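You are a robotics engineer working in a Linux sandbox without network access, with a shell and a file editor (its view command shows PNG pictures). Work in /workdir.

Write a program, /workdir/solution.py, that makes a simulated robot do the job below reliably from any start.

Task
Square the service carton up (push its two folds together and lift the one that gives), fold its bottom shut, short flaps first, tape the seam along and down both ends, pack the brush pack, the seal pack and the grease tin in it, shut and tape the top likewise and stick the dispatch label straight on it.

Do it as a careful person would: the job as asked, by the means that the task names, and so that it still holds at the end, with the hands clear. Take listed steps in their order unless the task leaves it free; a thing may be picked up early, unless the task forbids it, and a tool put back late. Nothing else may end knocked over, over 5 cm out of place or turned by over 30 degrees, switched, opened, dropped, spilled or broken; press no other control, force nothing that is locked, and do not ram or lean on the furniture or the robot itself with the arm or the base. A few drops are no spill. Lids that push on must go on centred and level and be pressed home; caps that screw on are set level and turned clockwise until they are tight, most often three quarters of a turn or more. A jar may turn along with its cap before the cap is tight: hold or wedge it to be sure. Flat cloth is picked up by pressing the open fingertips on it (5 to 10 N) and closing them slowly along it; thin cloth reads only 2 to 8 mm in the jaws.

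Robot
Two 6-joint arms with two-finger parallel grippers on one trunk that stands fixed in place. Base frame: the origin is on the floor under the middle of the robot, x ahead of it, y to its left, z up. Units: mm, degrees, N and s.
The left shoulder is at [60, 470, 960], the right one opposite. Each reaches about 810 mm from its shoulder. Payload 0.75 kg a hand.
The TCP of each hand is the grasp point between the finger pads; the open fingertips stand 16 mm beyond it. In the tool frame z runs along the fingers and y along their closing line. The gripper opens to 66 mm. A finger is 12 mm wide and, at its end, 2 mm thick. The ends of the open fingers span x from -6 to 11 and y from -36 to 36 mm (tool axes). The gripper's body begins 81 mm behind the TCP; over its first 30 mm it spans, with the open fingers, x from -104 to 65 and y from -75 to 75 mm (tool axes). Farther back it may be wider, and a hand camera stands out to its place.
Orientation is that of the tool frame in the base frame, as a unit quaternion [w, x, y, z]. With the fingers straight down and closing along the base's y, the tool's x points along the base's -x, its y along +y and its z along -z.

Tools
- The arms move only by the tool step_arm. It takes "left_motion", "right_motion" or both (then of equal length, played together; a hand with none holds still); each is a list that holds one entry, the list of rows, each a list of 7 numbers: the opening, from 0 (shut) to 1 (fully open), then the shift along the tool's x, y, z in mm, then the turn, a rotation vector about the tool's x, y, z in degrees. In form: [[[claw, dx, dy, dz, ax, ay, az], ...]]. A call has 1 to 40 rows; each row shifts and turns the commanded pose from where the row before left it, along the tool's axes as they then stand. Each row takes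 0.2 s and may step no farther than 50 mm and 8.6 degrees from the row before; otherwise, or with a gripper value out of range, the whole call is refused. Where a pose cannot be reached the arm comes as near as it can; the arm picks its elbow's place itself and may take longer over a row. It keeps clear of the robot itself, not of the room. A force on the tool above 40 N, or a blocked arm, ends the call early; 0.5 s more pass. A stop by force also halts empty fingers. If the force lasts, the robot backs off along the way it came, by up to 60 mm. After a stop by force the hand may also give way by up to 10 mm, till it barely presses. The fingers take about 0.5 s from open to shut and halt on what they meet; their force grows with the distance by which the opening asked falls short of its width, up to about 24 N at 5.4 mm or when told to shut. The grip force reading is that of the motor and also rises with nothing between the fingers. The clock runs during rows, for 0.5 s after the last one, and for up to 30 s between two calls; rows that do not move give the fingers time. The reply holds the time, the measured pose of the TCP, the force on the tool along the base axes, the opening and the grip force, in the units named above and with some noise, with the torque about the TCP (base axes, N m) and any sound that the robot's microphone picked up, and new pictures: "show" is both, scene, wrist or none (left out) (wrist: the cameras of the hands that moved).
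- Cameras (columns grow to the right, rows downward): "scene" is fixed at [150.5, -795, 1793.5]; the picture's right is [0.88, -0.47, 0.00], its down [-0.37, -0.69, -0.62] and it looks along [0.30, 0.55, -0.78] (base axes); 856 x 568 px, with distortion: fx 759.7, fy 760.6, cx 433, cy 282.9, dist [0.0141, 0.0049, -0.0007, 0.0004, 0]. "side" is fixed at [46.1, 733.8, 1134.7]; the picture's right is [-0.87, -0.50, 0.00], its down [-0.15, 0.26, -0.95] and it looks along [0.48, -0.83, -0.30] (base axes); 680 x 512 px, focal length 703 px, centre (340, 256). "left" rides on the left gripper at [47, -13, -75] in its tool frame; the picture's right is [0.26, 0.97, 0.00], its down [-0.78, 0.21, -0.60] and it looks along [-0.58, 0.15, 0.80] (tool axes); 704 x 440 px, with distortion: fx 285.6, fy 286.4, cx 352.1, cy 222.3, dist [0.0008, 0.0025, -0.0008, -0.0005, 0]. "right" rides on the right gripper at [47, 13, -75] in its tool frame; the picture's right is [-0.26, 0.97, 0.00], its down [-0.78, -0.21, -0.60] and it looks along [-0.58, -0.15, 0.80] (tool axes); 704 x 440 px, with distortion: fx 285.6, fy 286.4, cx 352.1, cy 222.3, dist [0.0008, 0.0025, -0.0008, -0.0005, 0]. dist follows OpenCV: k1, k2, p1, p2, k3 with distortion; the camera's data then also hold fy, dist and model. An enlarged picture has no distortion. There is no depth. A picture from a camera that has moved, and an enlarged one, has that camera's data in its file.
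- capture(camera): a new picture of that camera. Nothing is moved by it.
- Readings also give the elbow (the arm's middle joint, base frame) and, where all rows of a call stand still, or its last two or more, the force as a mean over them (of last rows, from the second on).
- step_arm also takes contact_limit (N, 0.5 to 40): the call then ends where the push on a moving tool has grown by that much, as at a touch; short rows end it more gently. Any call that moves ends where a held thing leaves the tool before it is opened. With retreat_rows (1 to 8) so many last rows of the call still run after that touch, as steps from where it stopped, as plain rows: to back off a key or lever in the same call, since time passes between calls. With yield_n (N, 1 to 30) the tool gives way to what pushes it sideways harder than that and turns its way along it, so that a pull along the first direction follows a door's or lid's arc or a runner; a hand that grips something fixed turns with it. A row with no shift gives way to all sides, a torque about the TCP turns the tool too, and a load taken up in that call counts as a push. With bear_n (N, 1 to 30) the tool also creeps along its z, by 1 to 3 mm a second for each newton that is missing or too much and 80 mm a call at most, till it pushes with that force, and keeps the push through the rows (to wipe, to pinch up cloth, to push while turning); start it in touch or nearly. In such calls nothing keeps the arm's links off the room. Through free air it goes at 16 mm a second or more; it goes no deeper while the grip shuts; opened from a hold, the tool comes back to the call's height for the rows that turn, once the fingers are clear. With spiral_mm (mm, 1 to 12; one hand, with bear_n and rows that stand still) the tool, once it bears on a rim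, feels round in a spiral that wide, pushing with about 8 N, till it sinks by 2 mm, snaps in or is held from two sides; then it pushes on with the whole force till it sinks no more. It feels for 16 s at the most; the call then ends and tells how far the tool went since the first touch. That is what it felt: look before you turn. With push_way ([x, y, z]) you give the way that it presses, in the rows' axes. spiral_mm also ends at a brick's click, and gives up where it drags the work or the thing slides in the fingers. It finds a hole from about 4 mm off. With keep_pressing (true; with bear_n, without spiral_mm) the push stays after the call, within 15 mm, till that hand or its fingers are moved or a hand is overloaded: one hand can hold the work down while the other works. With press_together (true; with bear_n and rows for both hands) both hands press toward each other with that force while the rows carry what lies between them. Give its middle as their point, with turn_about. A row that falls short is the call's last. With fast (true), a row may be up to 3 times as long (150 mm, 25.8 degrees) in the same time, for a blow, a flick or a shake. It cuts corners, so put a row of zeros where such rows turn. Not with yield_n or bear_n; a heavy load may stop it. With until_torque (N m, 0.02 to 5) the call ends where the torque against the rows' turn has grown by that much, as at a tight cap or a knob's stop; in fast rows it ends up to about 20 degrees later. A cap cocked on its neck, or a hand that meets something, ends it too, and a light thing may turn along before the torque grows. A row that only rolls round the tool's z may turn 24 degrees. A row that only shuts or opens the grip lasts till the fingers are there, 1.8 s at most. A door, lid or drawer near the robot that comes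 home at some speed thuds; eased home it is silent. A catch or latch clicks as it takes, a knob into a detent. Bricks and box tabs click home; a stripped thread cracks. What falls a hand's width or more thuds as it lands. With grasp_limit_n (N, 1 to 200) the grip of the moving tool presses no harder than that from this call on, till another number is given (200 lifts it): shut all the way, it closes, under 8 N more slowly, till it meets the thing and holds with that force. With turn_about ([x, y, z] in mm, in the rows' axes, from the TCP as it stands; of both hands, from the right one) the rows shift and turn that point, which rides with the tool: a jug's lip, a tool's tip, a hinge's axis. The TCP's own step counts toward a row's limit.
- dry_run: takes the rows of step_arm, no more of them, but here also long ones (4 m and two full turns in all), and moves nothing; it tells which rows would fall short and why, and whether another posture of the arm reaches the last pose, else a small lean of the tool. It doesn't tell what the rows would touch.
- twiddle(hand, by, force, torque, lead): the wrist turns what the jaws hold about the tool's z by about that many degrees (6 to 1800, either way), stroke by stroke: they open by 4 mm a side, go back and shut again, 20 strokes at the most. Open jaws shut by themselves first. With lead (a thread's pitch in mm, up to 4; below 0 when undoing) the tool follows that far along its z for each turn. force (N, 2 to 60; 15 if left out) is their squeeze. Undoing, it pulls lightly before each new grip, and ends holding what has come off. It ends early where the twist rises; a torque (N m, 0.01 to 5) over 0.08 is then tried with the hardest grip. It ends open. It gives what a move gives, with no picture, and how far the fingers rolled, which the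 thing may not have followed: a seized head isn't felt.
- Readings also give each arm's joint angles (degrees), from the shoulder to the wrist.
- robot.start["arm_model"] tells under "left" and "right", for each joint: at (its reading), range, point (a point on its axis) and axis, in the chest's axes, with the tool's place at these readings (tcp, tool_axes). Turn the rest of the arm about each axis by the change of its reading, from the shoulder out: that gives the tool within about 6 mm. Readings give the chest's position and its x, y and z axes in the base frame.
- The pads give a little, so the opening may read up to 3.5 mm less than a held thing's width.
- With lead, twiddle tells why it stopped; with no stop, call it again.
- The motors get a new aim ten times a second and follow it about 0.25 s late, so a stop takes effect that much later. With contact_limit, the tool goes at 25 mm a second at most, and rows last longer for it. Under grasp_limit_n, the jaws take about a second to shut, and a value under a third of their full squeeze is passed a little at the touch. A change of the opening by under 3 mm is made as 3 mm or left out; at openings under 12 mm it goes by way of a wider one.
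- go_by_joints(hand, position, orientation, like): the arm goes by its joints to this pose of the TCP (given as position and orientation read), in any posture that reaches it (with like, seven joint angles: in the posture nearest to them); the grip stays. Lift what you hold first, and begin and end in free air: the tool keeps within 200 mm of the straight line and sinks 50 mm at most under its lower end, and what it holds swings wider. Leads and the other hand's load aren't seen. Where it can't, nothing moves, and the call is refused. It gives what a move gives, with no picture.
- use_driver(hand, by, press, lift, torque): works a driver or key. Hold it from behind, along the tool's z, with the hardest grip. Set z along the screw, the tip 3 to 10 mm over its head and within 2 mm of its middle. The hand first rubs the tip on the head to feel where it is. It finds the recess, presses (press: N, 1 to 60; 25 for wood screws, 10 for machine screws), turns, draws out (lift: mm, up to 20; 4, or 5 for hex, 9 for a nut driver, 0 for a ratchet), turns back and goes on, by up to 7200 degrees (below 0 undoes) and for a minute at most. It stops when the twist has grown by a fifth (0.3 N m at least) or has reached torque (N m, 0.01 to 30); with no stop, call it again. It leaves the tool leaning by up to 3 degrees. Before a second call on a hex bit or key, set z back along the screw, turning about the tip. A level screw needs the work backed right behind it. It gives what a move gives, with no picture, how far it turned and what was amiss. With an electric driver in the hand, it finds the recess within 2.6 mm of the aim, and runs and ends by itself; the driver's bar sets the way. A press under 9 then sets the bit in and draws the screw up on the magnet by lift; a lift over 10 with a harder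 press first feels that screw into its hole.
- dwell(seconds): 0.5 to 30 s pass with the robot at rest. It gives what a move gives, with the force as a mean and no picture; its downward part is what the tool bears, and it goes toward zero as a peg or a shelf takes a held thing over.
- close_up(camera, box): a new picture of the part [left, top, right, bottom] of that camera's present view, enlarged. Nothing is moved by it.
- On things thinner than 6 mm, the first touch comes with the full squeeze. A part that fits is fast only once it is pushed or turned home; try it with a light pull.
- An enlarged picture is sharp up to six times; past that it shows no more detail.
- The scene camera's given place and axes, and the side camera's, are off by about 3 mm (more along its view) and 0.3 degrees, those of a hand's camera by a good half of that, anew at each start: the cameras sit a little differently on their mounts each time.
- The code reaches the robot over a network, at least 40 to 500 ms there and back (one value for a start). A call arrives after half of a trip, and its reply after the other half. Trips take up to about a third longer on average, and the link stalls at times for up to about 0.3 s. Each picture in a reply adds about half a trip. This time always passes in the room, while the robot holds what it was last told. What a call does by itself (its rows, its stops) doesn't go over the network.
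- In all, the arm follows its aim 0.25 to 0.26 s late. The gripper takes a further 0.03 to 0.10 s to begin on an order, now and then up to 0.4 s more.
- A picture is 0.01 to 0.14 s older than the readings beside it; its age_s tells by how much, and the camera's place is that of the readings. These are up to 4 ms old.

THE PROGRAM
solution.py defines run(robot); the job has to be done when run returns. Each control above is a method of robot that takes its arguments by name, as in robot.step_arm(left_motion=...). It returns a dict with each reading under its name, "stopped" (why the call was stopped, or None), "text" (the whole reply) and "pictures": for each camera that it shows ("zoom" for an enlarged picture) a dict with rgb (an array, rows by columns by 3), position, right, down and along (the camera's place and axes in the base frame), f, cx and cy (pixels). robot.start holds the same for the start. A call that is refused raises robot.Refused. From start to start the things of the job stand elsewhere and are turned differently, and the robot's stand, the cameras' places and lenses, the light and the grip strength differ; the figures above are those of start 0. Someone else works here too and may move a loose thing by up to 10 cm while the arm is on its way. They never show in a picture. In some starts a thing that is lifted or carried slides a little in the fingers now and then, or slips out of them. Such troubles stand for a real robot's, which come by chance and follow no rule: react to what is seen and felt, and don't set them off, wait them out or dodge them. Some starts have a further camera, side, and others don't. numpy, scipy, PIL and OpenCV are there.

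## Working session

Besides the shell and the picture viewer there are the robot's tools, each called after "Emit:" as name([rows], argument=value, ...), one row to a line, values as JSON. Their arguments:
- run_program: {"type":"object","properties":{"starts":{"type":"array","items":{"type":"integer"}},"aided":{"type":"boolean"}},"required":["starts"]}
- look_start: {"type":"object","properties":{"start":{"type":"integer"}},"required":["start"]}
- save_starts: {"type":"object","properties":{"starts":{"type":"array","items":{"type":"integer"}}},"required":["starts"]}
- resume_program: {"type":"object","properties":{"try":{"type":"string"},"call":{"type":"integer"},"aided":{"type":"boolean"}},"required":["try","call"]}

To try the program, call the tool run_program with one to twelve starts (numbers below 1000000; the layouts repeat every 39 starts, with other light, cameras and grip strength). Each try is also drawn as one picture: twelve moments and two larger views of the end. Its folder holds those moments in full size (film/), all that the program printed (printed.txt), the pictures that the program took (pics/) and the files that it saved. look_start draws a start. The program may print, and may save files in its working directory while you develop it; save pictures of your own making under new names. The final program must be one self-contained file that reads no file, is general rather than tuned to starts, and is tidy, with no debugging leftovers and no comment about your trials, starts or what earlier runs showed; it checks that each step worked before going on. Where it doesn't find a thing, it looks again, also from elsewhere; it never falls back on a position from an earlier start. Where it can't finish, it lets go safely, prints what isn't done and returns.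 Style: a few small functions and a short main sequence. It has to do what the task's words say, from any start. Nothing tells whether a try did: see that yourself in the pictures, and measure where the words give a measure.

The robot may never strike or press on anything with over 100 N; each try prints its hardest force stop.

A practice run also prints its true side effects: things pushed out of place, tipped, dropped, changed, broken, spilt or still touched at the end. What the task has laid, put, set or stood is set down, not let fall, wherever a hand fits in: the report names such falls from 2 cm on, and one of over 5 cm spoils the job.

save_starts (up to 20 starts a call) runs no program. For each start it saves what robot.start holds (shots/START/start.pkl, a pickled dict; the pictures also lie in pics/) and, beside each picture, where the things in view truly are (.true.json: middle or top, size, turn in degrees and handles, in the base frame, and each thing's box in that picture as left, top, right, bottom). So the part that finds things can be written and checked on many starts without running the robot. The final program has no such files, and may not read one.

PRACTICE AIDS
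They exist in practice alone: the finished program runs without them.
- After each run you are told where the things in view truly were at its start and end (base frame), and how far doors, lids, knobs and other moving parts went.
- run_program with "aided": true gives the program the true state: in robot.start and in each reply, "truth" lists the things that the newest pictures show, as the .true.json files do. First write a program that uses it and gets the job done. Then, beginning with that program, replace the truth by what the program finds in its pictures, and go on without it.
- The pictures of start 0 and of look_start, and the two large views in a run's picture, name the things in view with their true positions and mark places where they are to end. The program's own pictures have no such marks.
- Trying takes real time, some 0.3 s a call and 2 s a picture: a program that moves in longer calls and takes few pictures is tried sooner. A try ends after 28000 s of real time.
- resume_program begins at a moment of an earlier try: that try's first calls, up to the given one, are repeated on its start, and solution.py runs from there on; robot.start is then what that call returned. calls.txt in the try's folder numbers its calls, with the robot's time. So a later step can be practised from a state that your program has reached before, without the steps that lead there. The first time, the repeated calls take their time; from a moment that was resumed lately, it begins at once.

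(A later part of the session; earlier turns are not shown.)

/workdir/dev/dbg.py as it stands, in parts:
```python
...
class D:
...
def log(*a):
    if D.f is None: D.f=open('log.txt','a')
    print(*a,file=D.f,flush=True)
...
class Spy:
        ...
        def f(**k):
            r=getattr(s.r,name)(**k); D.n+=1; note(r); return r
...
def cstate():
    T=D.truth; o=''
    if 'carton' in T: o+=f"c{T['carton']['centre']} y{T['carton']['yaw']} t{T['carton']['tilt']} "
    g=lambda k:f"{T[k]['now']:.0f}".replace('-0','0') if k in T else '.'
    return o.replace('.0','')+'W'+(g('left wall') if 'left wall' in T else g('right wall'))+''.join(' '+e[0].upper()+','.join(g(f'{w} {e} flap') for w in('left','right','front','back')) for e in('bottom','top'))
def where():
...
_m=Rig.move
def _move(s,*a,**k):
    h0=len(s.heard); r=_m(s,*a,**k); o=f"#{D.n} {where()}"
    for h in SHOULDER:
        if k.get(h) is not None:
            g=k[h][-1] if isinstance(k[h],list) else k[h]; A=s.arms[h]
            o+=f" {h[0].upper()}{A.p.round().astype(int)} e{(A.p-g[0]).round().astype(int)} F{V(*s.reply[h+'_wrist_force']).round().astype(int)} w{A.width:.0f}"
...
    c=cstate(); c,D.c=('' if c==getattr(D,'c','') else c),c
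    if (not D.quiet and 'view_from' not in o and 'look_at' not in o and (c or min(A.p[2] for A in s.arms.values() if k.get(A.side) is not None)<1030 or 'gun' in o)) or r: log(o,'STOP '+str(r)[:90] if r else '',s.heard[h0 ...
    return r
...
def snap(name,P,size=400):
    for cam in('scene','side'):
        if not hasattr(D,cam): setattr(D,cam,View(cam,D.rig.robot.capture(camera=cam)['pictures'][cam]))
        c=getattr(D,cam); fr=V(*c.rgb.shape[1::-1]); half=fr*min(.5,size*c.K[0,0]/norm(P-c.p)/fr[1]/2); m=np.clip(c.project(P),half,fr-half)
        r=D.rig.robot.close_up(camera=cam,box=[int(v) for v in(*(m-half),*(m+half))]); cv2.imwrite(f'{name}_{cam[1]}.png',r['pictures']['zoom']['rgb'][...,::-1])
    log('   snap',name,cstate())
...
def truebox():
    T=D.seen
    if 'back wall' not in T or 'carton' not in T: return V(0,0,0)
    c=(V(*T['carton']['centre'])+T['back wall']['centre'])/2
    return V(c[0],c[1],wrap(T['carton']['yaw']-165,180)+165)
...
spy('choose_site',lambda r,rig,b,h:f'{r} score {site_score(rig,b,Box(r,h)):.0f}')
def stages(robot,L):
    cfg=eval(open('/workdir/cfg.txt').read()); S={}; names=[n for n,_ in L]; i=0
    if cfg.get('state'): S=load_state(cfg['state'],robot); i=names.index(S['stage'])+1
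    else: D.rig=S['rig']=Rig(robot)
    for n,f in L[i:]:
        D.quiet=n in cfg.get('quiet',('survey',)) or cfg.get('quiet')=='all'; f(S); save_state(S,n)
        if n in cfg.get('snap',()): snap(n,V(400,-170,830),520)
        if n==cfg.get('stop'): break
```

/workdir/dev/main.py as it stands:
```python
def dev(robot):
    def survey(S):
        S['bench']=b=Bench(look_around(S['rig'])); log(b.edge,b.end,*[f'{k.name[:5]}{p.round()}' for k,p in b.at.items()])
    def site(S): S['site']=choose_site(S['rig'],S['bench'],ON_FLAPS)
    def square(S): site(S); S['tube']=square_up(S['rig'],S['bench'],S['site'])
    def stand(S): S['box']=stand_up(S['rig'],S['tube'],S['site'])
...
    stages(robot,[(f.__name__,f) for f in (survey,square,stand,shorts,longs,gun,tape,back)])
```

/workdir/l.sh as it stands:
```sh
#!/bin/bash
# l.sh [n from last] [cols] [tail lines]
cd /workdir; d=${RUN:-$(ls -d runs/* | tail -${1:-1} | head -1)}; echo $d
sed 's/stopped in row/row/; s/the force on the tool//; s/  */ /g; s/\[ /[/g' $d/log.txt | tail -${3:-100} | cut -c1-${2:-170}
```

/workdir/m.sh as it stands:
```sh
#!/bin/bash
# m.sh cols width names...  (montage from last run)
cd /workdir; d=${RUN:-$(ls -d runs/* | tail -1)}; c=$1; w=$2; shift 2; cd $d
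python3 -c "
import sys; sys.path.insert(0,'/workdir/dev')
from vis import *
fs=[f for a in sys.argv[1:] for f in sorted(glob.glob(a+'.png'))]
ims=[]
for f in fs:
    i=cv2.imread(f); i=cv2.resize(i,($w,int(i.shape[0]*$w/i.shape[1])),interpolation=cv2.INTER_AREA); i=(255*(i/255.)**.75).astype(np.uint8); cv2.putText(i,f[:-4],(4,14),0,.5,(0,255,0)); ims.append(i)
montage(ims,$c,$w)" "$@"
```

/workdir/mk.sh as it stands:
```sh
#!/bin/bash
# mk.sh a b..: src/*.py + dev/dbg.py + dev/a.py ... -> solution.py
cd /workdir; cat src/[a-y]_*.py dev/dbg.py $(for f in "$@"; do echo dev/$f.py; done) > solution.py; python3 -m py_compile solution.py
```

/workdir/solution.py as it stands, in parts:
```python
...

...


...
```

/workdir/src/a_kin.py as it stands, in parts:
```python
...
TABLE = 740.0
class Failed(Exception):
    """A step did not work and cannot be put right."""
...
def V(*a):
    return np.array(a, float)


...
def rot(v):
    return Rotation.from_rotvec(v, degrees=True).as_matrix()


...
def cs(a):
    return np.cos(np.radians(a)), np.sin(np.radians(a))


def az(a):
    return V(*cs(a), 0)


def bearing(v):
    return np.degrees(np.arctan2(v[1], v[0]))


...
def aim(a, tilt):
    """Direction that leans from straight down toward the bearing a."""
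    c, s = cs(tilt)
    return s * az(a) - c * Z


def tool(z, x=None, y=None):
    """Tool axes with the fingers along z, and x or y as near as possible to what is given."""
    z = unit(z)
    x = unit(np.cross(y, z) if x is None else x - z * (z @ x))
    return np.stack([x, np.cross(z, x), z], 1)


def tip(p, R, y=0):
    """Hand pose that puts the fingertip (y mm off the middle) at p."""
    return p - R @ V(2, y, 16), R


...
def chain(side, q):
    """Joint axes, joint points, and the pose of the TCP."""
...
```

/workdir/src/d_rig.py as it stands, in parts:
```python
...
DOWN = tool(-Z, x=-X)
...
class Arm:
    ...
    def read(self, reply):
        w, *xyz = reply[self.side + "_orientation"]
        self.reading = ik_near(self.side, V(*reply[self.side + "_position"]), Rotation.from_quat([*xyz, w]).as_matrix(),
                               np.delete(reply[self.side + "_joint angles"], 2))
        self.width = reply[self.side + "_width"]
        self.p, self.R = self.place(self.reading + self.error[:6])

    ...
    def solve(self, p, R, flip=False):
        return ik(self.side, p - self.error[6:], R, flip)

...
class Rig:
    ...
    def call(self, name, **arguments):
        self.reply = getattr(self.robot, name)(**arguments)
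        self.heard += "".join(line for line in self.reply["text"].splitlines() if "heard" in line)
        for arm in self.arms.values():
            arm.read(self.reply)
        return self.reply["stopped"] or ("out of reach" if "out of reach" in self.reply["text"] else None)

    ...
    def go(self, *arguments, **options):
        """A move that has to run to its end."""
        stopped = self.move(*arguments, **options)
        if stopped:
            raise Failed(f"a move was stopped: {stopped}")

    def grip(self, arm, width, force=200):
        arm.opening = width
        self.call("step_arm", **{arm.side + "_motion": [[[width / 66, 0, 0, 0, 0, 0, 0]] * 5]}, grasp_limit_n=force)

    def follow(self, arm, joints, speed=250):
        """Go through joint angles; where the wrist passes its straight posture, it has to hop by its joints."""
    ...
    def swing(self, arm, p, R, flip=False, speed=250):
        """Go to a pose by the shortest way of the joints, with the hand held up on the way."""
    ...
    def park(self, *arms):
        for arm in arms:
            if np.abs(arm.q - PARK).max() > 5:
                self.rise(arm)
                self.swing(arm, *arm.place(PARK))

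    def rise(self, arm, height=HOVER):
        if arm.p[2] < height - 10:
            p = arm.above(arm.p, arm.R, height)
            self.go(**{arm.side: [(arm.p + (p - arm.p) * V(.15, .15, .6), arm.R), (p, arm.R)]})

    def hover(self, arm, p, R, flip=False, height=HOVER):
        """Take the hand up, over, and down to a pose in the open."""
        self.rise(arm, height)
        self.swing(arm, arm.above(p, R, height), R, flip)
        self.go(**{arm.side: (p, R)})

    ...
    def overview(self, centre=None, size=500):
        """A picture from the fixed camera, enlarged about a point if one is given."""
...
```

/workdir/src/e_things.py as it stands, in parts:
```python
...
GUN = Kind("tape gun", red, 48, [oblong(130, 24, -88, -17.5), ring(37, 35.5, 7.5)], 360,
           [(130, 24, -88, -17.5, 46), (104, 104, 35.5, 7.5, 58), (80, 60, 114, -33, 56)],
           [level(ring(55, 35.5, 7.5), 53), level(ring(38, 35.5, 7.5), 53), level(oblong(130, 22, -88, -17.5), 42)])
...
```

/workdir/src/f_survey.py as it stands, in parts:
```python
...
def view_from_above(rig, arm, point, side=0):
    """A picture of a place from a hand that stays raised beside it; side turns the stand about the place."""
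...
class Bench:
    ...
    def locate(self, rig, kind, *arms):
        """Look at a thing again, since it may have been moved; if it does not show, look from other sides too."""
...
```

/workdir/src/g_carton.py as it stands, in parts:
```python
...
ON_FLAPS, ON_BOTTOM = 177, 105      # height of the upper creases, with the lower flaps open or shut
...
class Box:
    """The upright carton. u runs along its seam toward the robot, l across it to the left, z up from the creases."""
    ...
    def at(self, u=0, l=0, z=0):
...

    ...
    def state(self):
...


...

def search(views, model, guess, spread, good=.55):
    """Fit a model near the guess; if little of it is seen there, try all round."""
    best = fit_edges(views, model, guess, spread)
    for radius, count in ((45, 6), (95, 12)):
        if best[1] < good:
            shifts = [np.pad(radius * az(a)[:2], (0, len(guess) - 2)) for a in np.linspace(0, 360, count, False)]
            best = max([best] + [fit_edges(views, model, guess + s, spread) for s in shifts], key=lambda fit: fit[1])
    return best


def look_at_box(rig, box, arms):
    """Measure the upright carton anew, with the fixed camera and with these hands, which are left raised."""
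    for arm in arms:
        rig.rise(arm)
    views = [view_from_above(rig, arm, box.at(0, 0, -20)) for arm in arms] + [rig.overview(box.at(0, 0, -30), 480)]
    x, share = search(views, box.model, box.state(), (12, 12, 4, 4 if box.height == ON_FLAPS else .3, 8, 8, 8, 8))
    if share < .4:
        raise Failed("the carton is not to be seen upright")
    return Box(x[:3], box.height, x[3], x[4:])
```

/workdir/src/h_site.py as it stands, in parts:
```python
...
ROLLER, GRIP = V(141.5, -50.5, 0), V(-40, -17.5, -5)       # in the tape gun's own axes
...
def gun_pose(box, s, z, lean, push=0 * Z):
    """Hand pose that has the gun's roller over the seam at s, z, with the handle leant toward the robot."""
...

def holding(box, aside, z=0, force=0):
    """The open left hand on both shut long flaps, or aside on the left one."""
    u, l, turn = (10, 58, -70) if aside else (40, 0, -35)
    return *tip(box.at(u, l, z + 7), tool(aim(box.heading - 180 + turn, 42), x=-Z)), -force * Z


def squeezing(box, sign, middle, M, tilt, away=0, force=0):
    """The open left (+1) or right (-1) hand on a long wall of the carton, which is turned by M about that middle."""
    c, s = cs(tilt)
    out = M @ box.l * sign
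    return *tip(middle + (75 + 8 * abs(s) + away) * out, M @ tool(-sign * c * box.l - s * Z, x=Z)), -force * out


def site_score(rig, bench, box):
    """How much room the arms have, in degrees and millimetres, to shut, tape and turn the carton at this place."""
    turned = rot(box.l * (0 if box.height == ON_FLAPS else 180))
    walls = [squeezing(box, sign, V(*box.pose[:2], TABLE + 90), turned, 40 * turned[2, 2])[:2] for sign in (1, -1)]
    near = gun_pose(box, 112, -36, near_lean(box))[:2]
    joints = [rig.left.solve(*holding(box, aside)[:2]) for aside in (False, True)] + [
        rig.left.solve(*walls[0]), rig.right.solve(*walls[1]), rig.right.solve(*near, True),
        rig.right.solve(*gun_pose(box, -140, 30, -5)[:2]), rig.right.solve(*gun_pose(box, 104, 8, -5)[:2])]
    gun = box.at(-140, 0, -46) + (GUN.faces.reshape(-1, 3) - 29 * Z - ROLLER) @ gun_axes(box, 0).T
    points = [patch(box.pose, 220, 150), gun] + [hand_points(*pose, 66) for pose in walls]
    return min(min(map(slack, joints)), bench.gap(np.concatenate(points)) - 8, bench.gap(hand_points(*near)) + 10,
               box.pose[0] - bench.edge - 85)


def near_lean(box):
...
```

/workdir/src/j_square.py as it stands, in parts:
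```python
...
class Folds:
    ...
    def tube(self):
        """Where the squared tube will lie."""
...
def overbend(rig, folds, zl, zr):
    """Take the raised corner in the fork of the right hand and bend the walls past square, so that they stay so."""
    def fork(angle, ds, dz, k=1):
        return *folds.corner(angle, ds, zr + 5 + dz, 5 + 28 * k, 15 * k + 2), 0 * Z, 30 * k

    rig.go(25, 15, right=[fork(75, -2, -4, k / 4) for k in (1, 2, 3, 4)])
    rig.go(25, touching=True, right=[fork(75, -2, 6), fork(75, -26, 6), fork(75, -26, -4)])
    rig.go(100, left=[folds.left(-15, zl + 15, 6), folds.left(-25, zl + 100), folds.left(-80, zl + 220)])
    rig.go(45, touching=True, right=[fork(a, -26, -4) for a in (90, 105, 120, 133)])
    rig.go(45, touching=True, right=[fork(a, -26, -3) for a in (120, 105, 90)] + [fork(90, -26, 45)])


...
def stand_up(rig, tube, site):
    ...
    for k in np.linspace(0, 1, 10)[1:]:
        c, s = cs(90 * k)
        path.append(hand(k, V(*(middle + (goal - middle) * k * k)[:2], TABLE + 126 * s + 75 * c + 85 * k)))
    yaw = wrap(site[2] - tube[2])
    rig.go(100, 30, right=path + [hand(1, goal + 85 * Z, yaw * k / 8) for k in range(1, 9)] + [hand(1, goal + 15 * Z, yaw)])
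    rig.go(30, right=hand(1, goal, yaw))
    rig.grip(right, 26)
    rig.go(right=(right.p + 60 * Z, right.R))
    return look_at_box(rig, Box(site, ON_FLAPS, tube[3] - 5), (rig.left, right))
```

```bash
cd /workdir
cat > src/k_close.py <<'E'
# ---------------------------------------------------------------- folding and taping

def on_flap(box, flap, angle, face, along=0, depth=17, way=1):
    """Place for a fingertip that bends a flap inward (way -1: outward); its face, leaning so, bears on the flap's edge."""
    crease, inward = box.crease(flap)
    hinge = np.cross(Z, inward)
    edge = rot(hinge * angle) @ (75 * Z - 3 * way * inward)
    return crease + along + edge - depth * rot(hinge * way * max(way * angle, face)) @ Z


def fold_short(rig, box, flap):
    """Bend a short flap far past shut and hold it there, so that it stays nearly shut."""
    hinge = np.cross(Z, box.crease(flap)[1])

    def pose(angle, up=0):
        lean = np.interp(angle, (60, 110), (35, 0))
        aside = 1 - lean / 35
        R = rot(hinge * lean) @ tool(aim(bearing(box.l), 19 * aside), x=-box.l)
        return tip(on_flap(box, flap, angle, 59, 18 * aside * box.l, np.interp(angle, (0, 59), (10, 18))) + up * Z, R)

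    start = box.flaps[flap] - 4
    rig.right.opening = 0
    rig.hover(rig.right, *pose(start, 25))
    rig.go(40, right=[pose(a) for a in np.linspace(start, 148, 18)])
    rig.call("dwell", seconds=30)
    rig.go(70, touching=True, right=[pose(a, 6) for a in range(148, 90, -10)] + [pose(95, 70)])
    box.flaps[flap] = 79


def fold_shorts(rig, box):
    rig.park(rig.left)
    for flap in ("far", "near", "far", "near"):
        if box.flaps[flap] < 70:
            fold_short(rig, box, flap)
            box = look_at_box(rig, box, (rig.right,))
    if min(box.flaps["far"], box.flaps["near"]) < 70:
        raise Failed("the short flaps do not stay folded")
    return box


def wedge(box, z):
    """The open right hand between the edges of the short flaps."""
    return tip(box.at(0, -38, z), tool(-Z, x=box.l))


def fold_longs(rig, box):
    """Shut the long flaps over the short ones; the left hand is left holding them."""
    left, right = rig.left, rig.right

    def left_tip(angle, force=0):
        R = tool(aim(box.heading - 180 - 60, 45 - .6 * min(angle, 0)), x=-Z)
        return *tip(on_flap(box, "left", angle, -90, 55 * box.u, 14) + 7 * (box.l + Z * (angle > 30)), R), -force * Z

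    def right_tip(angle, up=0, force=0):
        lean = np.interp(angle, (-40, 5, 45, 90), (-28, 18, 10, -15))
        R = rot(np.cross(Z, box.l) * lean) @ tool(-Z, x=box.u)
        return *tip(on_flap(box, "right", angle, lean + 24, -5 * box.u, 16) + up * Z, R), -force * Z

    def left_finger(angle, up=0, force=0):
        p, R, _ = holding(box, False)
        turn = rot(np.cross(box.l, Z) * (angle - 90))
        finger = p + R @ V(2, 34 * np.sign(R[:, 1] @ box.l), 16) - box.crease("left")[0]
        return p - finger + turn @ finger + up * (Z + box.l / 2), R, -force * turn @ Z

    left.opening, right.opening = 0, 66
    rig.hover(right, *wedge(box, 40))
    rig.go(35, right=wedge(box, -30))
    start = box.flaps["left"] - 10
    rig.hover(left, *left_tip(start)[:2])
    rig.go(35, left=[left_tip(a, max(a, 0) / 10) for a in np.linspace(start, 45, 8)])
    rig.go(60, touching=True, right=[(*wedge(box, -20), 0 * Z, 40), (*wedge(box, 115), 0 * Z, 0)])
    start = box.flaps["right"] - 6
    rig.go(120, 60, right=[right_tip(start, 55), right_tip(start, 15)])
    rig.go(40, right=[right_tip(a, 0, max(a, 0) / 7) for a in np.linspace(start, 91, 12)])
    rig.go(80, left=[(left.p + 25 * Z + 45 * box.l, left.R), (*left_finger(12, 50), 66), left_finger(12)])
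    rig.go(40, left=[left_finger(a, 0, a / 8) for a in np.linspace(20, 90, 8)] + [holding(box, False, 0, 18)])
    rig.go(80, right=[right_tip(90), right_tip(90, 100)])
    box.flaps.update(near=90, far=90, left=90, right=90)


def gun_grasp(pose, tilt):
    G = rot(Z * pose[2])
    return V(*pose[:2], TABLE + 29) + G @ GRIP, G @ rot(Y * -tilt) @ DOWN


def take_gun(rig, bench):
    right = rig.right
    p, R = gun_grasp(bench.locate(rig, GUN, right), 35)
    right.opening = 50
    rig.hover(right, p + 70 * Z, R)
    rig.go(60, right=(p, R))
    rig.grip(right, 0)
    if abs(right.width - 21) > 5:
        raise Failed("the tape gun is not in the hand")
    rig.go(100, right=(p + 90 * Z, R))


def return_gun(rig, bench):
    right = rig.right
    p, R = gun_grasp(bench.at[GUN], 39)
    rig.swing(right, p + 260 * Z, R, speed=150)
    rig.go(100, right=(p + 25 * Z, R))
    rig.go(30, right=(p - 1 * Z, R))
    rig.grip(right, 50)
    rig.go(80, right=(p + 80 * Z, R))


def turn_gun(rig, box, s, z, lean, flip):
    """Turn the gun about its roller, which stays where it is, into the other posture of the wrist."""
    arm, roller = rig.right, (rot(Y * -40) @ DOWN).T @ (ROLLER - GRIP)
    q0, q1, joints = arm.q, arm.solve(*gun_pose(box, s, z, lean)[:2], flip), []
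    for k in np.linspace(0, 1, 41)[1:]:
        q = q0 + k * (q1 - q0)
        for _ in range(6):
            axes, points, p, R = chain("right", q)
            p = p + R @ roller
            q[:3] += np.degrees(np.linalg.solve(np.cross(axes, p - points)[:3].T, box.at(s, 0, z) - arm.error[6:] - p))
        joints.append(q)
    rig.follow(arm, joints, 200)


def lay_tape(rig, box):
    """Roll the tape up the far end, along the seam and down the near end, and cut it there."""
    def roll(speed, *goals, touching=True):
        rig.heard = ""
        rig.go(speed, 25, touching, right=[gun_pose(box, *goal) for goal in goals])
        return rig.heard

    rig.rise(rig.right)
    rig.swing(rig.right, *gun_pose(box, -60, 0, 0)[:1] - 190 * box.l[None], gun_pose(box, 0, 0, 0)[1], speed=120)
    roll(100, (-145, 30, -4), (-140, -46, 0), touching=False)
    roll(30, (-130, -46, 0), touching=False)
    roll(27, (-76, -46, 0), (-76, -16, 0), (-125, -16, 0))
    roll(50, (-125, 19, 0), (-95, 22, -5), touching=False)
    roll(30, (-95, 8, -5), (-95, 8, -5, -20 * Z), (-25, 8, -5, -20 * Z))
    rig.go(80, left=[holding(box, False), holding(box, False, 30), holding(box, True, 30), holding(box, True, 4)])
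    rig.go(40, left=holding(box, True, 0, 18))
    roll(40, (25, 8, -5, -17 * Z), (104, 8, -5, -12 * Z), (108, 39, 0))
    lean = near_lean(box)
    turn_gun(rig, box, 108, 39, lean - 10, True)
    roll(60, (140, 29, lean - 8), (140, -9, lean - 2), touching=False)
    roll(25, (124, -9, lean - 2), (112, -9, lean, -3 * box.u), (112, -36, lean, -3 * box.u))
    roll(60, *[(112, -44, a, -3 * box.u) for a in (55, 45, 38)])
    roll(60, (150, -35, 38), (150, 50, 45))
    turn_gun(rig, box, 150, 50, 0, False)
    rig.go(80, left=[holding(box, True), holding(box, True, 50)])


E
python3 - <<'E'
p='/workdir/src/k_close.py'; s=open(p).read()
s=s.replace("""    rig.swing(rig.right, *gun_pose(box, -60, 0, 0)[:1] - 190 * box.l[None], gun_pose(box, 0, 0, 0)[1], speed=120)
""","""    p, R, _ = gun_pose(box, -100, 40, 0)
    rig.swing(rig.right, p - 170 * box.l, R, speed=120)
""")
open(p,'w').write(s)
p='/workdir/dev/main.py'; s=open(p).read()
s=s.replace("    stages(robot","""    def shorts(S): S['box']=fold_shorts(S['rig'],S['box'])
    def longs(S): fold_longs(S['rig'],S['box'])
    def gun(S): take_gun(S['rig'],S['bench'])
    def tape(S): D.box=S['box']; lay_tape(S['rig'],S['box']); D.box=None
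    def back(S): return_gun(S['rig'],S['bench'])
    stages(robot""").replace("square,stand)","square,stand,shorts,longs,gun,tape,back)")
open(p,'w').write(s)
p='/workdir/dev/dbg.py'; s=open(p).read()
s=s.replace("    c=cstate(); c,D.c=","""    t=D.truth.get('red tape gun')
    if getattr(D,'box',None) and t and 'handles' in t:
        B=Box(truebox(),D.box.height); c=V(*t['centre']); h=V(*t['handles'][0]); g=np.degrees(np.arctan2((h-c)@B.u,(h-c)[2]))-11.2; c_,s_=cs(g); c-=B.at()
        o+=f" gun{g:.0f} roller{V(c@B.u-141.5*s_+50.5*c_,c@B.l,c[2]-141.5*c_-50.5*s_).round().astype(int)} t{t['tilt']:.0f}"
    c=cstate(); c,D.c=""")
s=s.replace("""    return '/'.join(f'{f.name}:{f.lineno}' for f in traceback.extract_stack()[:-2] if f.name not in('go','move','follow','swing','park','run','_move','<module>','main','f','<lambda>','dev') and 'solution' in f.filename)[-40:]""",
"""    F=[f for f in traceback.extract_stack()[:-2] if f.name not in('go','move','follow','swing','park','run','_move','<module>','main','f','g','<lambda>','dev','rise','hover','roll','touch') and 'solution' in f.filename]
    return f'{F[-1].name[:14]}:{F[-1].lineno}' if F else ''""")
s=s.replace("    if not D.quiet or r: log(","    if (not D.quiet and 'view_from' not in o and 'look_at' not in o and (c or min(A.p[2] for A in s.arms.values() if k.get(A.side) is not None)<1030 or 'gun' in o)) or r: log(")
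s=s.replace("    if cfg.get('state')","    if cfg.get('state')")
open(p,'w').write(s)
E
cat > r.sh <<'E'
#!/bin/bash
# r.sh run stage [extra cfg]: prepare resume after that stage; prints the call number
cd /workdir; d=$(ls -d runs/$1* | head -1); echo "dict(state='/workdir/$d/st_$2.pkl',$3)" > cfg.txt; ./mk.sh main; echo $(basename $d) $(grep "=== $2 done" $d/log.txt)
E
chmod +x r.sh; ./r.sh 063 stand "snap=('shorts','longs','tape','back')"; tail -4 runs/063_start1/calls.txt | cut -c1-100
```

```text
063_start1 === stand done call=145 t=359
144 358.9 s capture
145 359.1 s close_up
146 359.6 s close_up
147 359.8 s close_up
```

Emit:
resume_program(try="063_start1", call=145, aided=true)

```text
start 1: the program ran to its end; ended at 442 s after 15 calls; force stops 1, the hardest at 40 N; side effects: sk carton back bottom is still touched; picture: runs/064_start1/film.png
truly, at the start (base frame, mm): service carton middle [435.0, -66.0, 742.0], turned -100.0 degrees; brush pack middle [335.0, 120.0, 755.0], turned 16.0 degrees; service carton inside top [391.0, -59.0, 818.0], turned -100.0 degrees; seal pack middle [433.0, 399.0, 753.0], turned -142.0 degrees; grease tin middle [553.0, 334.0, 757.0], turned 23.0 degrees; dispatch label middle [525.0, 218.0, 815.0], turned -91.0 degrees; label feeder middle [551.0, 217.0, 777.0], turned -91.0 degrees; service carton front bottom flap middle [348.0, -51.0, 742.0], turned to 0.0 degrees (shut 90.0, open 0.0); service carton back bottom flap middle [322.0, -199.0, 751.0], turned to 0.0 degrees (shut 90.0, open 0.0); service carton left bottom flap middle [358.0, -17.0, 748.0], turned to 0.0 degrees (shut 90.0, open 0.0); service carton back wall middle [410.0, -214.0, 751.0], turned to 178.0 degrees (shut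 90.0, open 0.0); service carton left wall middle [441.0, -32.0, 748.0], turned to 2.0 degrees (shut 90.0, open 0.0); service carton right bottom flap middle [320.0, -234.0, 744.0], turned to -0.0 degrees (shut 90.0, open 0.0); service carton right wall middle [404.0, -249.0, 744.0], turned to 2.0 degrees (shut 90.0, open 0.0); service carton front top flap middle [523.0, -81.0, 742.0], turned to 0.0 degrees (shut 90.0, open 0.0); service carton left top flap middle [525.0, -46.0, 748.0], turned to 0.0 degrees (shut 90.0, open 0.0)
truly, at the end (base frame, mm): service carton middle [471.0, -72.0, 881.0], turned 134.0 degrees; brush pack middle [377.0, 275.0, 755.0], turned 1.0 degrees; service carton inside top [411.0, -129.0, 914.0], turned 134.0 degrees; seal pack middle [433.0, 399.0, 753.0], turned -142.0 degrees; grease tin middle [553.0, 334.0, 757.0], turned 23.0 degrees; dispatch label middle [525.0, 218.0, 815.0], turned -91.0 degrees; service carton back bottom flap middle [341.0, -186.0, 945.0], turned to -13.3 degrees (shut 90.0, open 0.0); service carton back wall middle [356.0, -172.0, 860.0], turned to 93.0 degrees (shut 90.0, open 0.0); service carton right bottom flap middle [327.0, -49.0, 953.0], turned to -0.0 degrees (shut 90.0, open 0.0); service carton right wall middle [336.0, -42.0, 869.0], turned to 87.0 degrees (shut 90.0, open 0.0); service carton left bottom flap middle [461.0, -180.0, 929.0], turned to 72.9 degrees (shut 90.0, open 0.0); service carton front bottom flap middle [462.0, -79.0, 969.0], turned to -1.4 degrees (shut 90.0, open 0.0); service carton right top flap middle [351.0, -42.0, 786.0], turned to 15.2 degrees (shut 90.0, open 0.0); service carton back top flap middle [350.0, -180.0, 775.0], turned to -35.1 degrees (shut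 90.0, open 0.0); service carton left wall middle [491.0, -202.0, 871.0], turned to 87.0 degrees (shut 90.0, open 0.0); service carton front top flap middle [480.0, -64.0, 793.0], turned to 0.8 degrees (shut 90.0, open 0.0)
truly, parts that move: service carton front bottom flap turns from 90 (shut) to 0 (open) degrees: 0 at the start, -1.4 to 0 on the way, -1.4 at the end; service carton back bottom flap turns from 90 (shut) to 0 (open) degrees: 0 at the start, -16.1 to 0 on the way, -13.3 at the end; service carton left bottom flap turns from 90 (shut) to 0 (open) degrees: 0 at the start, 0 to 122.7 on the way, 72.9 at the end; service carton back wall turns from 90 (shut) to 0 (open) degrees: 178 at the start, 45 to 178 on the way, 93 at the end; service carton left wall turns from 90 (shut) to 0 (open) degrees: 2 at the start, 2 to 135 on the way, 87 at the end; service carton right bottom flap turns from 90 (shut) to 0 (open) degrees: -0 at the start, -0 to -0 on the way, -0 at the end; service carton right wall turns from 90 (shut) to 0 (open) degrees: 2 at the start, 2 to 135 on the way, 87 at the end; service carton front top flap turns from 90 (shut) to 0 (open) degrees: 0 at the start, 0 to 1.5 on the way, 0.8 at the end
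EXC Failed('a move was stopped: stopped in row 36 (right hand): the force on the tool passed its limit at 40 N (the readings are from after the stop); the
```

```bash
cd /workdir; ./l.sh 1 190
```

```text
runs/064_start1
#147 fold_shorts:1147 L[123 722 1048] e[-1 -1 -13] F[2 5 4] w0 c[416, -78, 866] y169 t90 W72 B0,0,0,-1 T.,0,2,0
#148 fold_short:1139 R[496 -171 1047] e[-2 2 -3] F[-7 -8 -3] w0 c[416, -78, 866] y169 t90 W72 B0,0,0,-1 T0,.,2,0
#149 fold_short:1139 R[498 -176 1019] e[1 -2 -1] F[5 6 2] w0 
#150 fold_short:1140 R[461 -136 886] e[0 4 4] F[-8 -4 3] w0 c[462, -60, 866] y146 t90 W87 B122,0,-1,-4 T0,.,1,1
#152 fold_short:1142 R[436 -130 994] e[0 0 -3] F[0 0 -4] w0 c[466, -64, 866] y146 t90 W87 B73,0,-1,-4 T0,.,1,1
 > search [416. -149. 166. 68. 6. -16. 78. 9.] share 0.57 true [420. -126. 146.] c[466, -64, 866] y146 t90 W87 B73,0,-1,-4 T0,0,.,1 
#158 fold_short:1139 R[313 -120 1049] e[1 1 -1] F[-8 -6 -3] w0 c[466, -64, 866] y146 t90 W87 B73,0,-1,-4 T.,0,1,1
#159 fold_short:1139 R[311 -121 1021] e[-1 0 0] F[1 1 3] w0 
#160 fold_short:1140 R[353 -120 919] e[12 8 37] F[-2 -2 6] w0 STOP row 36 (right hand): passed its limit at 40 N (the readin c[471, -72, 881] y134 t98 W87 B73,0,-1,-13 T.,15,1,-35
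EXC Failed('a move was stopped: row 36 (right hand): passed its limit at 40 N (the readings are from after the stop); the commanded pose is now the measured one')
```

```bash
cd /workdir; cat > dev/x1.py <<'E'
def fold_short(rig, box, flap):
    hinge = np.cross(Z, box.crease(flap)[1])
    def pose(angle, up=0):
        lean = np.interp(angle, (60, 110), (35, 0))
        aside = 1 - lean / 35
        R = rot(hinge * lean) @ tool(aim(bearing(box.l), 19 * aside), x=-box.l)
        return tip(on_flap(box, flap, angle, 59, 18 * aside * box.l, np.interp(angle, (0, 59), (10, 18))) + up * Z, R)
    start = box.flaps[flap] - 4
    rig.right.opening = 0; D.quiet=True
    rig.hover(rig.right, *pose(start, 25))
    for a in (0,15,30,45,60,75,90,105,120,135,148):
        rig.go(40, touching=a>0, right=[pose(a-7),pose(a)])
        rig.overview(); T=D.seen; n={'far':'left','near':'right'}[flap]; W=V(*T[n+' wall']['centre'])+47*Z; e=np.cross(T[n+' bottom flap']['axis'],Z); e=e*np.sign(e@box.crease(flap)[1]); d=rig.right.p+rig.right.R@V(2,0,16)-W
        log(a,'true',T[n+' bottom flap']['now'],'r',round(np.hypot(d@e,d[2])),'ang',round(np.degrees(np.arctan2(d@e,d[2]))),'lat',round(d@np.cross(Z,e)),truebox(),cstate().split(' W')[1],V(*rig.reply['right_wrist_force']).round())
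        if a in(60,105,148): snap(f's{a}',box.at(-40),300)
    raise Failed('end')
E
./r.sh 063 stand; ./mk.sh x1 main
```

```text
063_start1 === stand done call=145 t=359
```

Emit:
resume_program(try="063_start1", call=145, aided=true)

```text
start 1: the program ran to its end; ended at 396 s after 34 calls; force stops 0; side effects: sk carton back bottom is still touched; sk carton left bottom is still touched; picture: runs/065_start1/film.png
truly, at the start (base frame, mm): service carton middle [435.0, -66.0, 742.0], turned -100.0 degrees; brush pack middle [335.0, 120.0, 755.0], turned 16.0 degrees; service carton inside top [391.0, -59.0, 818.0], turned -100.0 degrees; seal pack middle [433.0, 399.0, 753.0], turned -142.0 degrees; grease tin middle [553.0, 334.0, 757.0], turned 23.0 degrees; dispatch label middle [525.0, 218.0, 815.0], turned -91.0 degrees; label feeder middle [551.0, 217.0, 777.0], turned -91.0 degrees; service carton front bottom flap middle [348.0, -51.0, 742.0], turned to 0.0 degrees (shut 90.0, open 0.0); service carton back bottom flap middle [322.0, -199.0, 751.0], turned to 0.0 degrees (shut 90.0, open 0.0); service carton left bottom flap middle [358.0, -17.0, 748.0], turned to 0.0 degrees (shut 90.0, open 0.0); service carton back wall middle [410.0, -214.0, 751.0], turned to 178.0 degrees (shut 90.0, open 0.0); service carton left wall middle [441.0, -32.0, 748.0], turned to 2.0 degrees (shut 90.0, open 0.0); service carton right bottom flap middle [320.0, -234.0, 744.0], turned to -0.0 degrees (shut 90.0, open 0.0); service carton right wall middle [404.0, -249.0, 744.0], turned to 2.0 degrees (shut 90.0, open 0.0); service carton front top flap middle [523.0, -81.0, 742.0], turned to 0.0 degrees (shut 90.0, open 0.0); service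 carton left top flap middle [525.0, -46.0, 748.0], turned to 0.0 degrees (shut 90.0, open 0.0)
truly, at the end (base frame, mm): service carton middle [475.0, -60.0, 866.0], turned 140.0 degrees; brush pack middle [377.0, 275.0, 755.0], turned 1.0 degrees; seal pack middle [433.0, 399.0, 753.0], turned -142.0 degrees; grease tin middle [553.0, 334.0, 757.0], turned 23.0 degrees; dispatch label middle [525.0, 218.0, 815.0], turned -91.0 degrees; service carton left bottom flap middle [483.0, -166.0, 893.0], turned to 121.5 degrees (shut 90.0, open 0.0); service carton left wall middle [507.0, -189.0, 866.0], turned to 87.0 degrees (shut 90.0, open 0.0); service carton back wall middle [369.0, -172.0, 866.0], turned to 93.0 degrees (shut 90.0, open 0.0); service carton front bottom flap middle [475.0, -59.0, 955.0], turned to -1.4 degrees (shut 90.0, open 0.0); service carton back bottom flap middle [368.0, -174.0, 955.0], turned to -3.9 degrees (shut 90.0, open 0.0); service carton left top flap middle [507.0, -189.0, 782.0], turned to -0.0 degrees (shut 90.0, open 0.0); service carton front top flap middle [474.0, -61.0, 778.0], turned to 1.2 degrees (shut 90.0, open 0.0); service carton back top flap middle [370.0, -172.0, 778.0], turned to 0.7 degrees (shut 90.0, open 0.0); service carton right wall middle [337.0, -43.0, 866.0], turned to 87.0 degrees (shut 90.0, open 0.0); service carton right bottom flap middle [337.0, -43.0, 951.0], turned to -0.0 degrees (shut 90.0, open 0.0); service carton right top flap middle [337.0, -43.0, 782.0], turned to 0.0 degrees (shut 90.0, open 0.0)
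truly, parts that move: service carton front bottom flap turns from 90 (shut) to 0 (open) degrees: 0 at the start, -6.3 to 0 on the way, -1.4 at the end; service carton back bottom flap turns from 90 (shut) to 0 (open) degrees: 0 at the start, -8.5 to 0 on the way, -3.9 at the end; service carton left bottom flap turns from 90 (shut) to 0 (open) degrees: 0 at the start, 0 to 121.5 on the way, 121.5 at the end; service carton back wall turns from 90 (shut) to 0 (open) degrees: 178 at the start, 92.6 to 178 on the way, 93 at the end; service carton left wall turns from 90 (shut) to 0 (open) degrees: 2 at the start, 2 to 87.4 on the way, 87 at the end; service carton right bottom flap turns from 90 (shut) to 0 (open) degrees: -0 at the start, -0 to -0 on the way, -0 at the end; service carton right wall turns from 90 (shut) to 0 (open) degrees: 2 at the start, 2 to 87.4 on the way, 87 at the end; service carton front top flap turns from 90 (shut) to 0 (open) degrees: 0 at the start, 0 to 4 on the way, 1.2 at the end
EXC Failed('end')
```

```bash
cd /workdir; ./l.sh 1 190; ./m.sh 3 500 's60*' 's105*' 's148*'
```

```text
runs/065_start1
#147 fold_shorts:1147 L[122 721 1048] e[-1 -2 -13] F[2 5 4] w0 c[416, -78, 866] y169 t90 W72 B0,0,0,-1 T.,0,2,0
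0 true 5.4 r 69 ang -10 lat 5 [380. -146. 169.] 72 B5,0,0,-1 T0,.,1,0 [9. 7. 2.]
15 true 7.9 r 69 ang -8 lat 4 [368. -140.5 170. ] 72 B8,0,0,-1 T0,.,1,0 [9. 6. 3.]
30 true 11.2 r 67 ang -4 lat 4 [359.5 -135.5 170. ] 68 B11,0,-2,-1 T0,.,2,0 [8. 7. 8.]
45 true 22.3 r 64 ang 8 lat 3 [359. -135. 170.] 69 B22,0,-6,-1 T0,.,2,0 [6. 4. 16.]
60 true 57.1 r 57 ang 52 lat 2 [388. -107.5 146. ] 86 B57,0,-2,-1 T0,.,1,1 [-1. 3. 8.]
 snap s60 c[435, -47, 866] y146 t90 W86 B57,0,-2,-1 T0,.,1,1
75 true 65.2 r 51 ang 62 lat 2 [388. -105. 146.] 86 B65,0,-2,-1 T0,0,2,0 [6. 6. 7.]
90 true 80.5 r 50 ang 79 lat 1 [389.5 -98.5 146. ] 87 B80,0,-2,-1 T0,.,4,-1 [5. 4. 7.]
105 true 100.6 r 53 ang 98 lat -3 [390.5 -96.5 145. ] 87 B101,0,-1,-8 T0,0,2,0 [2. 2. 10.]
 snap s105 c[436, -36, 866] y145 t90 W87 B102,0,-1,-8 T0,0,2,0
120 true 115.1 r 57 ang 112 lat -8 [391.5 -98.5 144. ] 87 B115,0,-1,-7 T0,0,1,2 [1. 3. 9.]
135 true 118.4 r 83 ang 119 lat -9 [414. -115. 141.] 87 B118,0,-1,-4 T0,0,1,1 [-4. -3. 3.]
148 true 121.5 r 85 ang 121 lat -10 [422. -116. 140.] 87 B122,0,-1,-4 T0,0,1,1 [-5. -2. 4.]
 snap s148 c[475, -60, 866] y140 t90 W87 B122,0,-1,-4 T0,0,1,1
EXC Failed('end')
```

View /tmp/m.png

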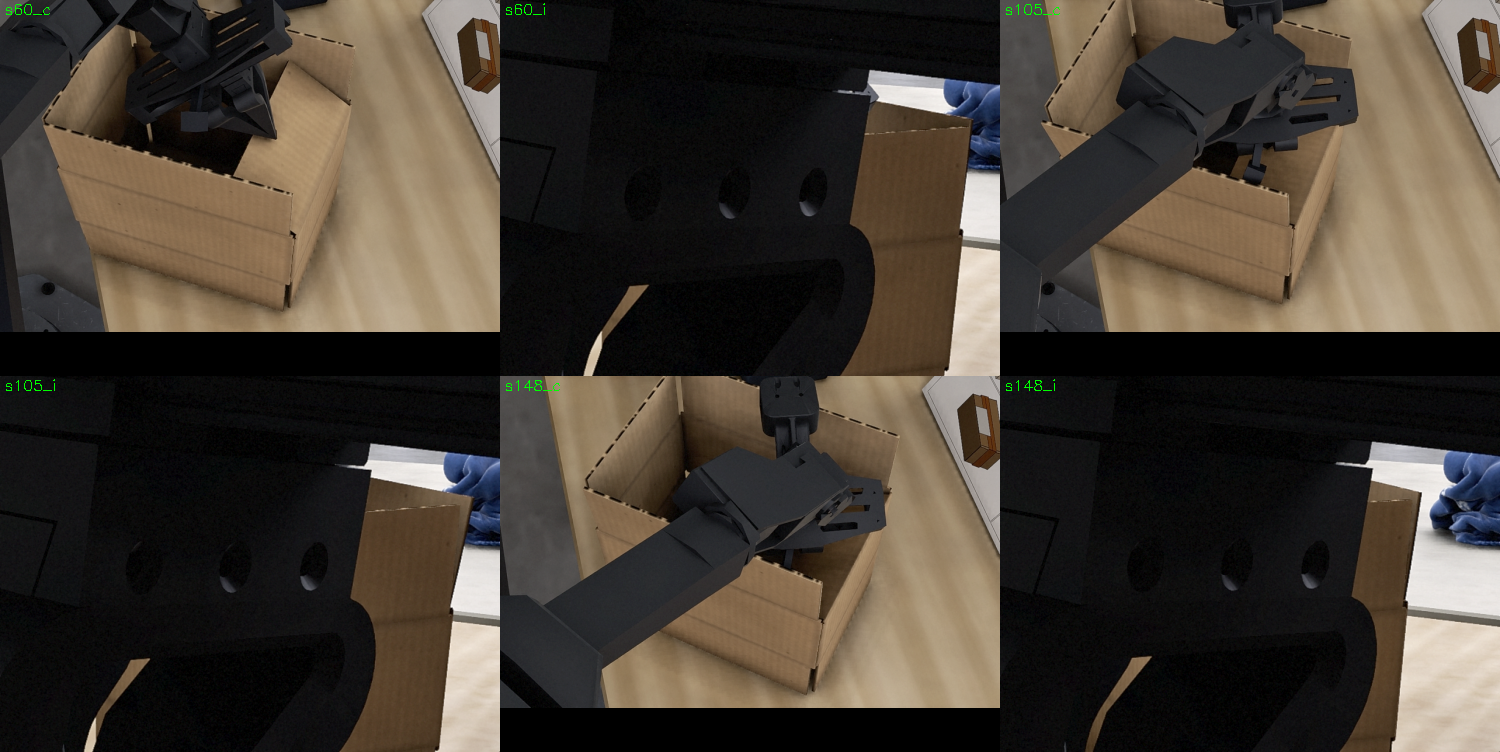

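```bash
cd /workdir
python3 - <<'E'
p='/workdir/src/k_close.py'; s=open(p).read()
a=s.index("def fold_shorts"); b=s.index("def gun_grasp")
s=s[:a]+'''def corner_pinch(box, back=0):
    """The left hand at the near corner of the left long flap."""
    crease, inward = box.crease("left")
    c, s = cs(box.flaps["left"])
    up = c * Z + s * inward
    R = tool(-.906 * box.u - .423 * up, x=-up)
    return crease + 58 * up + 93 * box.u - back * R[:, 2], R


def fold_shorts(rig, box, site):
    """Take the carton to the site by a long flap, and hold it so while the short flaps are folded."""
    left = rig.left
    left.opening = 44
    rig.hover(left, *corner_pinch(box, 50))
    rig.go(50, left=corner_pinch(box))
    rig.grip(left, 0)
    if not 1 < left.width < 8:
        raise Failed("the long flap is not in the hand")
    box = Box(site, box.height, box.shear, box.flaps.values())
    rig.go(50, 15, touching=True, left=[corner_pinch(box), (*corner_pinch(box), -5 * Z)])
    box = look_at_box(rig, box, rig.right)
    for flap in ("far", "near", "far", "near"):
        if box.flaps[flap] < 72:
            fold_short(rig, box, flap)
            box = look_at_box(rig, box, rig.right)
    if min(box.flaps["far"], box.flaps["near"]) < 68:
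        raise Failed("the short flaps do not stay folded")
    return box


def wedge(box, z):
    """The open right hand between the edges of the short flaps."""
    return tip(box.at(0, -38, z), tool(-Z, x=box.l))


def fold_longs(rig, box):
    """Shut the long flaps over the short ones; the left hand is left holding them."""
    def left_tips(angle, force=0):
        tilt = 43 - .6 * min(angle, 0)
        normal = rot(box.u * -angle) @ box.l
        place = on_flap(box, "left", angle, -90, 53 * box.u, 23) + 5 * normal
        return *tip(place, tool(aim(bearing(-box.l), tilt), x=-Z)), -force * normal

    def right_tip(angle, up=0, force=0):
        lean = np.interp(angle, (-40, 5, 45, 90), (-28, 18, 10, -15))
        R = rot(box.u * lean) @ tool(-Z, x=box.u)
        return *tip(on_flap(box, "right", angle, lean + 24, -25 * box.u, 18) + up * Z, R), -force * Z

    rig.right.opening = 66
    rig.hover(rig.right, *wedge(box, 40))
    rig.go(35, right=wedge(box, -30))
    rig.go(left=corner_pinch(box))
    rig.grip(rig.left, 30)
    start = box.flaps["left"] - 16
    p, R, _ = left_tips(start)
    rig.go(120, 50, left=[corner_pinch(box, 45), (corner_pinch(box, 45)[0] + 80 * box.l, rig.left.R), (p + 25 * box.l, R, 0 * Z, 66)])
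    rig.go(40, left=[left_tips(a, max(a, 0) / 7) for a in np.linspace(start, 42, 8)])
    rig.go(60, touching=True, right=[(*wedge(box, -20), 0 * Z, 40), (*wedge(box, 130), 0 * Z, 0)])
    start = box.flaps["right"] - 8
    rig.go(120, 60, right=[(right_tip(start)[0] + 75 * Z, rig.right.R), right_tip(start, 45)])
    rig.go(40, left=[left_tips(a, a / 4.5) for a in (54, 66, 78, 90)])
    rig.go(40, right=[right_tip(a, 0, max(a, 0) / 7) for a in np.linspace(start, 91, 12)])
    rig.go(40, 20, left=[holding(box, turn, 18, roll) for turn, roll in ((-85, 4), (-60, 5), (-35, 4), (-35, 0))])
    rig.go(80, right=[right_tip(90), right_tip(90, 100)])
    box.flaps.update(near=90, far=90, left=90, right=90)


'''+s[b:]
s=s.replace("""    rig.go(80, left=[holding(box, False), holding(box, False, 30), holding(box, True, 30), holding(box, True, 4)])
    rig.go(40, left=holding(box, True, 0, 18))
""","""    rig.go(80, left=[holding(box), holding(box, z=30), aside(box, z=30), aside(box, z=4)])
    rig.go(40, left=aside(box, 18))
""").replace("left=[holding(box, True), holding(box, True, 50)]","left=[aside(box), aside(box, z=50)]")
open(p,'w').write(s)

p='/workdir/src/h_site.py'; s=open(p).read()
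a=s.index("def holding"); b=s.index("def squeezing")
s=s[:a]+'''def holding(box, turn=-35, force=0, roll=0, u=19, l=24, z=0):
    """The open left hand on the shut long flaps, its far finger at u, l; as it stands, one finger is on each flap."""
    ahead = az(box.heading - 180 + turn)
    R = rot(ahead * -roll) @ tool(aim(bearing(ahead), 43), x=-Z)
    return *tip(box.at(u, l, z + 7), R, 34), -force * Z


def aside(box, force=0, z=0):
    """The left hand on the left long flap alone, out of the tape gun's way."""
    return holding(box, -80, force, 0, -20, 62, z)


'''+s[b:]
s=s.replace("[rig.left.solve(*holding(box, aside)[:2]) for aside in (False, True)] + [\n","[rig.left.solve(*holding(box)[:2]), rig.left.solve(*aside(box)[:2]),\n").replace("\n        rig.left.solve(*walls[0])","\n              rig.left.solve(*walls[0])").replace("\n        rig.right.solve(*gun_pose(box, -140","\n              rig.right.solve(*gun_pose(box, -140")
open(p,'w').write(s)

p='/workdir/src/g_carton.py'; s=open(p).read()
a=s.index("def look_at_box")
s=s[:a]+'''def look_at_box(rig, box, *arms):
    """Measure the upright carton anew, with the fixed camera and with these hands, which are left raised."""
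    for arm in arms:
        rig.rise(arm)
    stands = [(arm, 0) for arm in arms] if len(arms) > 1 else [(*arms, -75), (*arms, 0)]
    views = [view_from_above(rig, arm, box.at(0, 0, -20), side) for arm, side in stands] + [rig.overview(box.at(0, 0, -30), 480)]
    x, share = search(views, box.model, box.state(), (12, 12, 4, 4 if box.height == ON_FLAPS else .3, 8, 8, 8, 8))
    if share < .4:
        raise Failed("the carton is not to be seen upright")
    return Box(x[:3], box.height, x[3], x[4:])


'''
s=s.replace('''def search(views, model, guess, spread, good=.55):''','''def search(views, model, guess, spread, good=.63):''')
s=s.replace('''    for radius, count in ((45, 6), (95, 12)):
        if best[1] < good:
            shifts = [np.pad(radius * az(a)[:2], (0, len(guess) - 2)) for a in np.linspace(0, 360, count, False)]
''','''    for radius, count, turns in ((30, 3, (-16, 0, 16)), (80, 9, (0,))):
        if best[1] < good:
            shifts = [np.pad(radius * az(a) + turn * Z, (0, len(guess) - 3))
                      for a in np.linspace(0, 360, count, False) for turn in turns]
''')
open(p,'w').write(s)

p='/workdir/src/j_square.py'; s=open(p).read()
s=s.replace("""for a in (90, 105, 120, 133)])
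""","""for a in (90, 105, 120, 133)])
    rig.call("dwell", seconds=30)
""").replace("Box(site, ON_FLAPS, tube[3] - 5), (rig.left, right))","Box(site, ON_FLAPS, tube[3] - 3), rig.left, right)")
open(p,'w').write(s)
p='/workdir/dev/main.py'; s=open(p).read()
s=s.replace("fold_shorts(S['rig'],S['box'])","fold_shorts(S['rig'],S['box'],S['site'])")
open(p,'w').write(s)
E
cat > /tmp/t15.py <<'E'
exec(open('/workdir/dev/off.py').read())
b=Box((380,-145,165),ON_FLAPS)
def loc(P): d=P-b.at(); return V(d@b.u,d@b.l,d[2])
for h in(holding(b),holding(b,-85,0,4),aside(b)):
    p,R,_=h; print([loc(p+R@V(2,y,16)).round() for y in(34,-34)])
print('left normal at 45',[(rot(b.u*-45)@b.l)@v for v in(b.l,Z)], loc(on_flap(b,'left',45,-90,53*b.u,23)),loc(on_flap(b,'left',90,-90,53*b.u,23)),loc(on_flap(b,'left',-35,-90,53*b.u,23)))
print('right lean',[(rot(b.u*18)@-Z)@b.l], np.cross(Z,b.l)@b.u, loc(on_flap(b,'right',0,42,0,18)),loc(on_flap(b,'right',90,9,0,18)))
E
python3 /tmp/t15.py
```

```text
[array([19., 24.,  7.]), array([ 58., -32.,   7.])]
[array([19., 24.,  7.]), array([87., 18., 12.])]
[array([-20.,  62.,   7.]), array([47., 50.,  7.])]
left normal at 45 [np.float64(0.7071067811865475), np.float64(0.7071067811865475)] [53.  38.9 38.9] [53.  21.5  3. ] [ 53.  105.8  40.9]
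right lean [np.float64(-0.3090169943749474)] 1.0 [  0.  -88.5  61.6] [  0.  -16.5   3. ]
```

```bash
cd /workdir; echo "dict(snap=('shorts','longs','tape','back'),quiet=('survey','square','stand'))" > cfg.txt; ./mk.sh main
```

```text
(no output)
```

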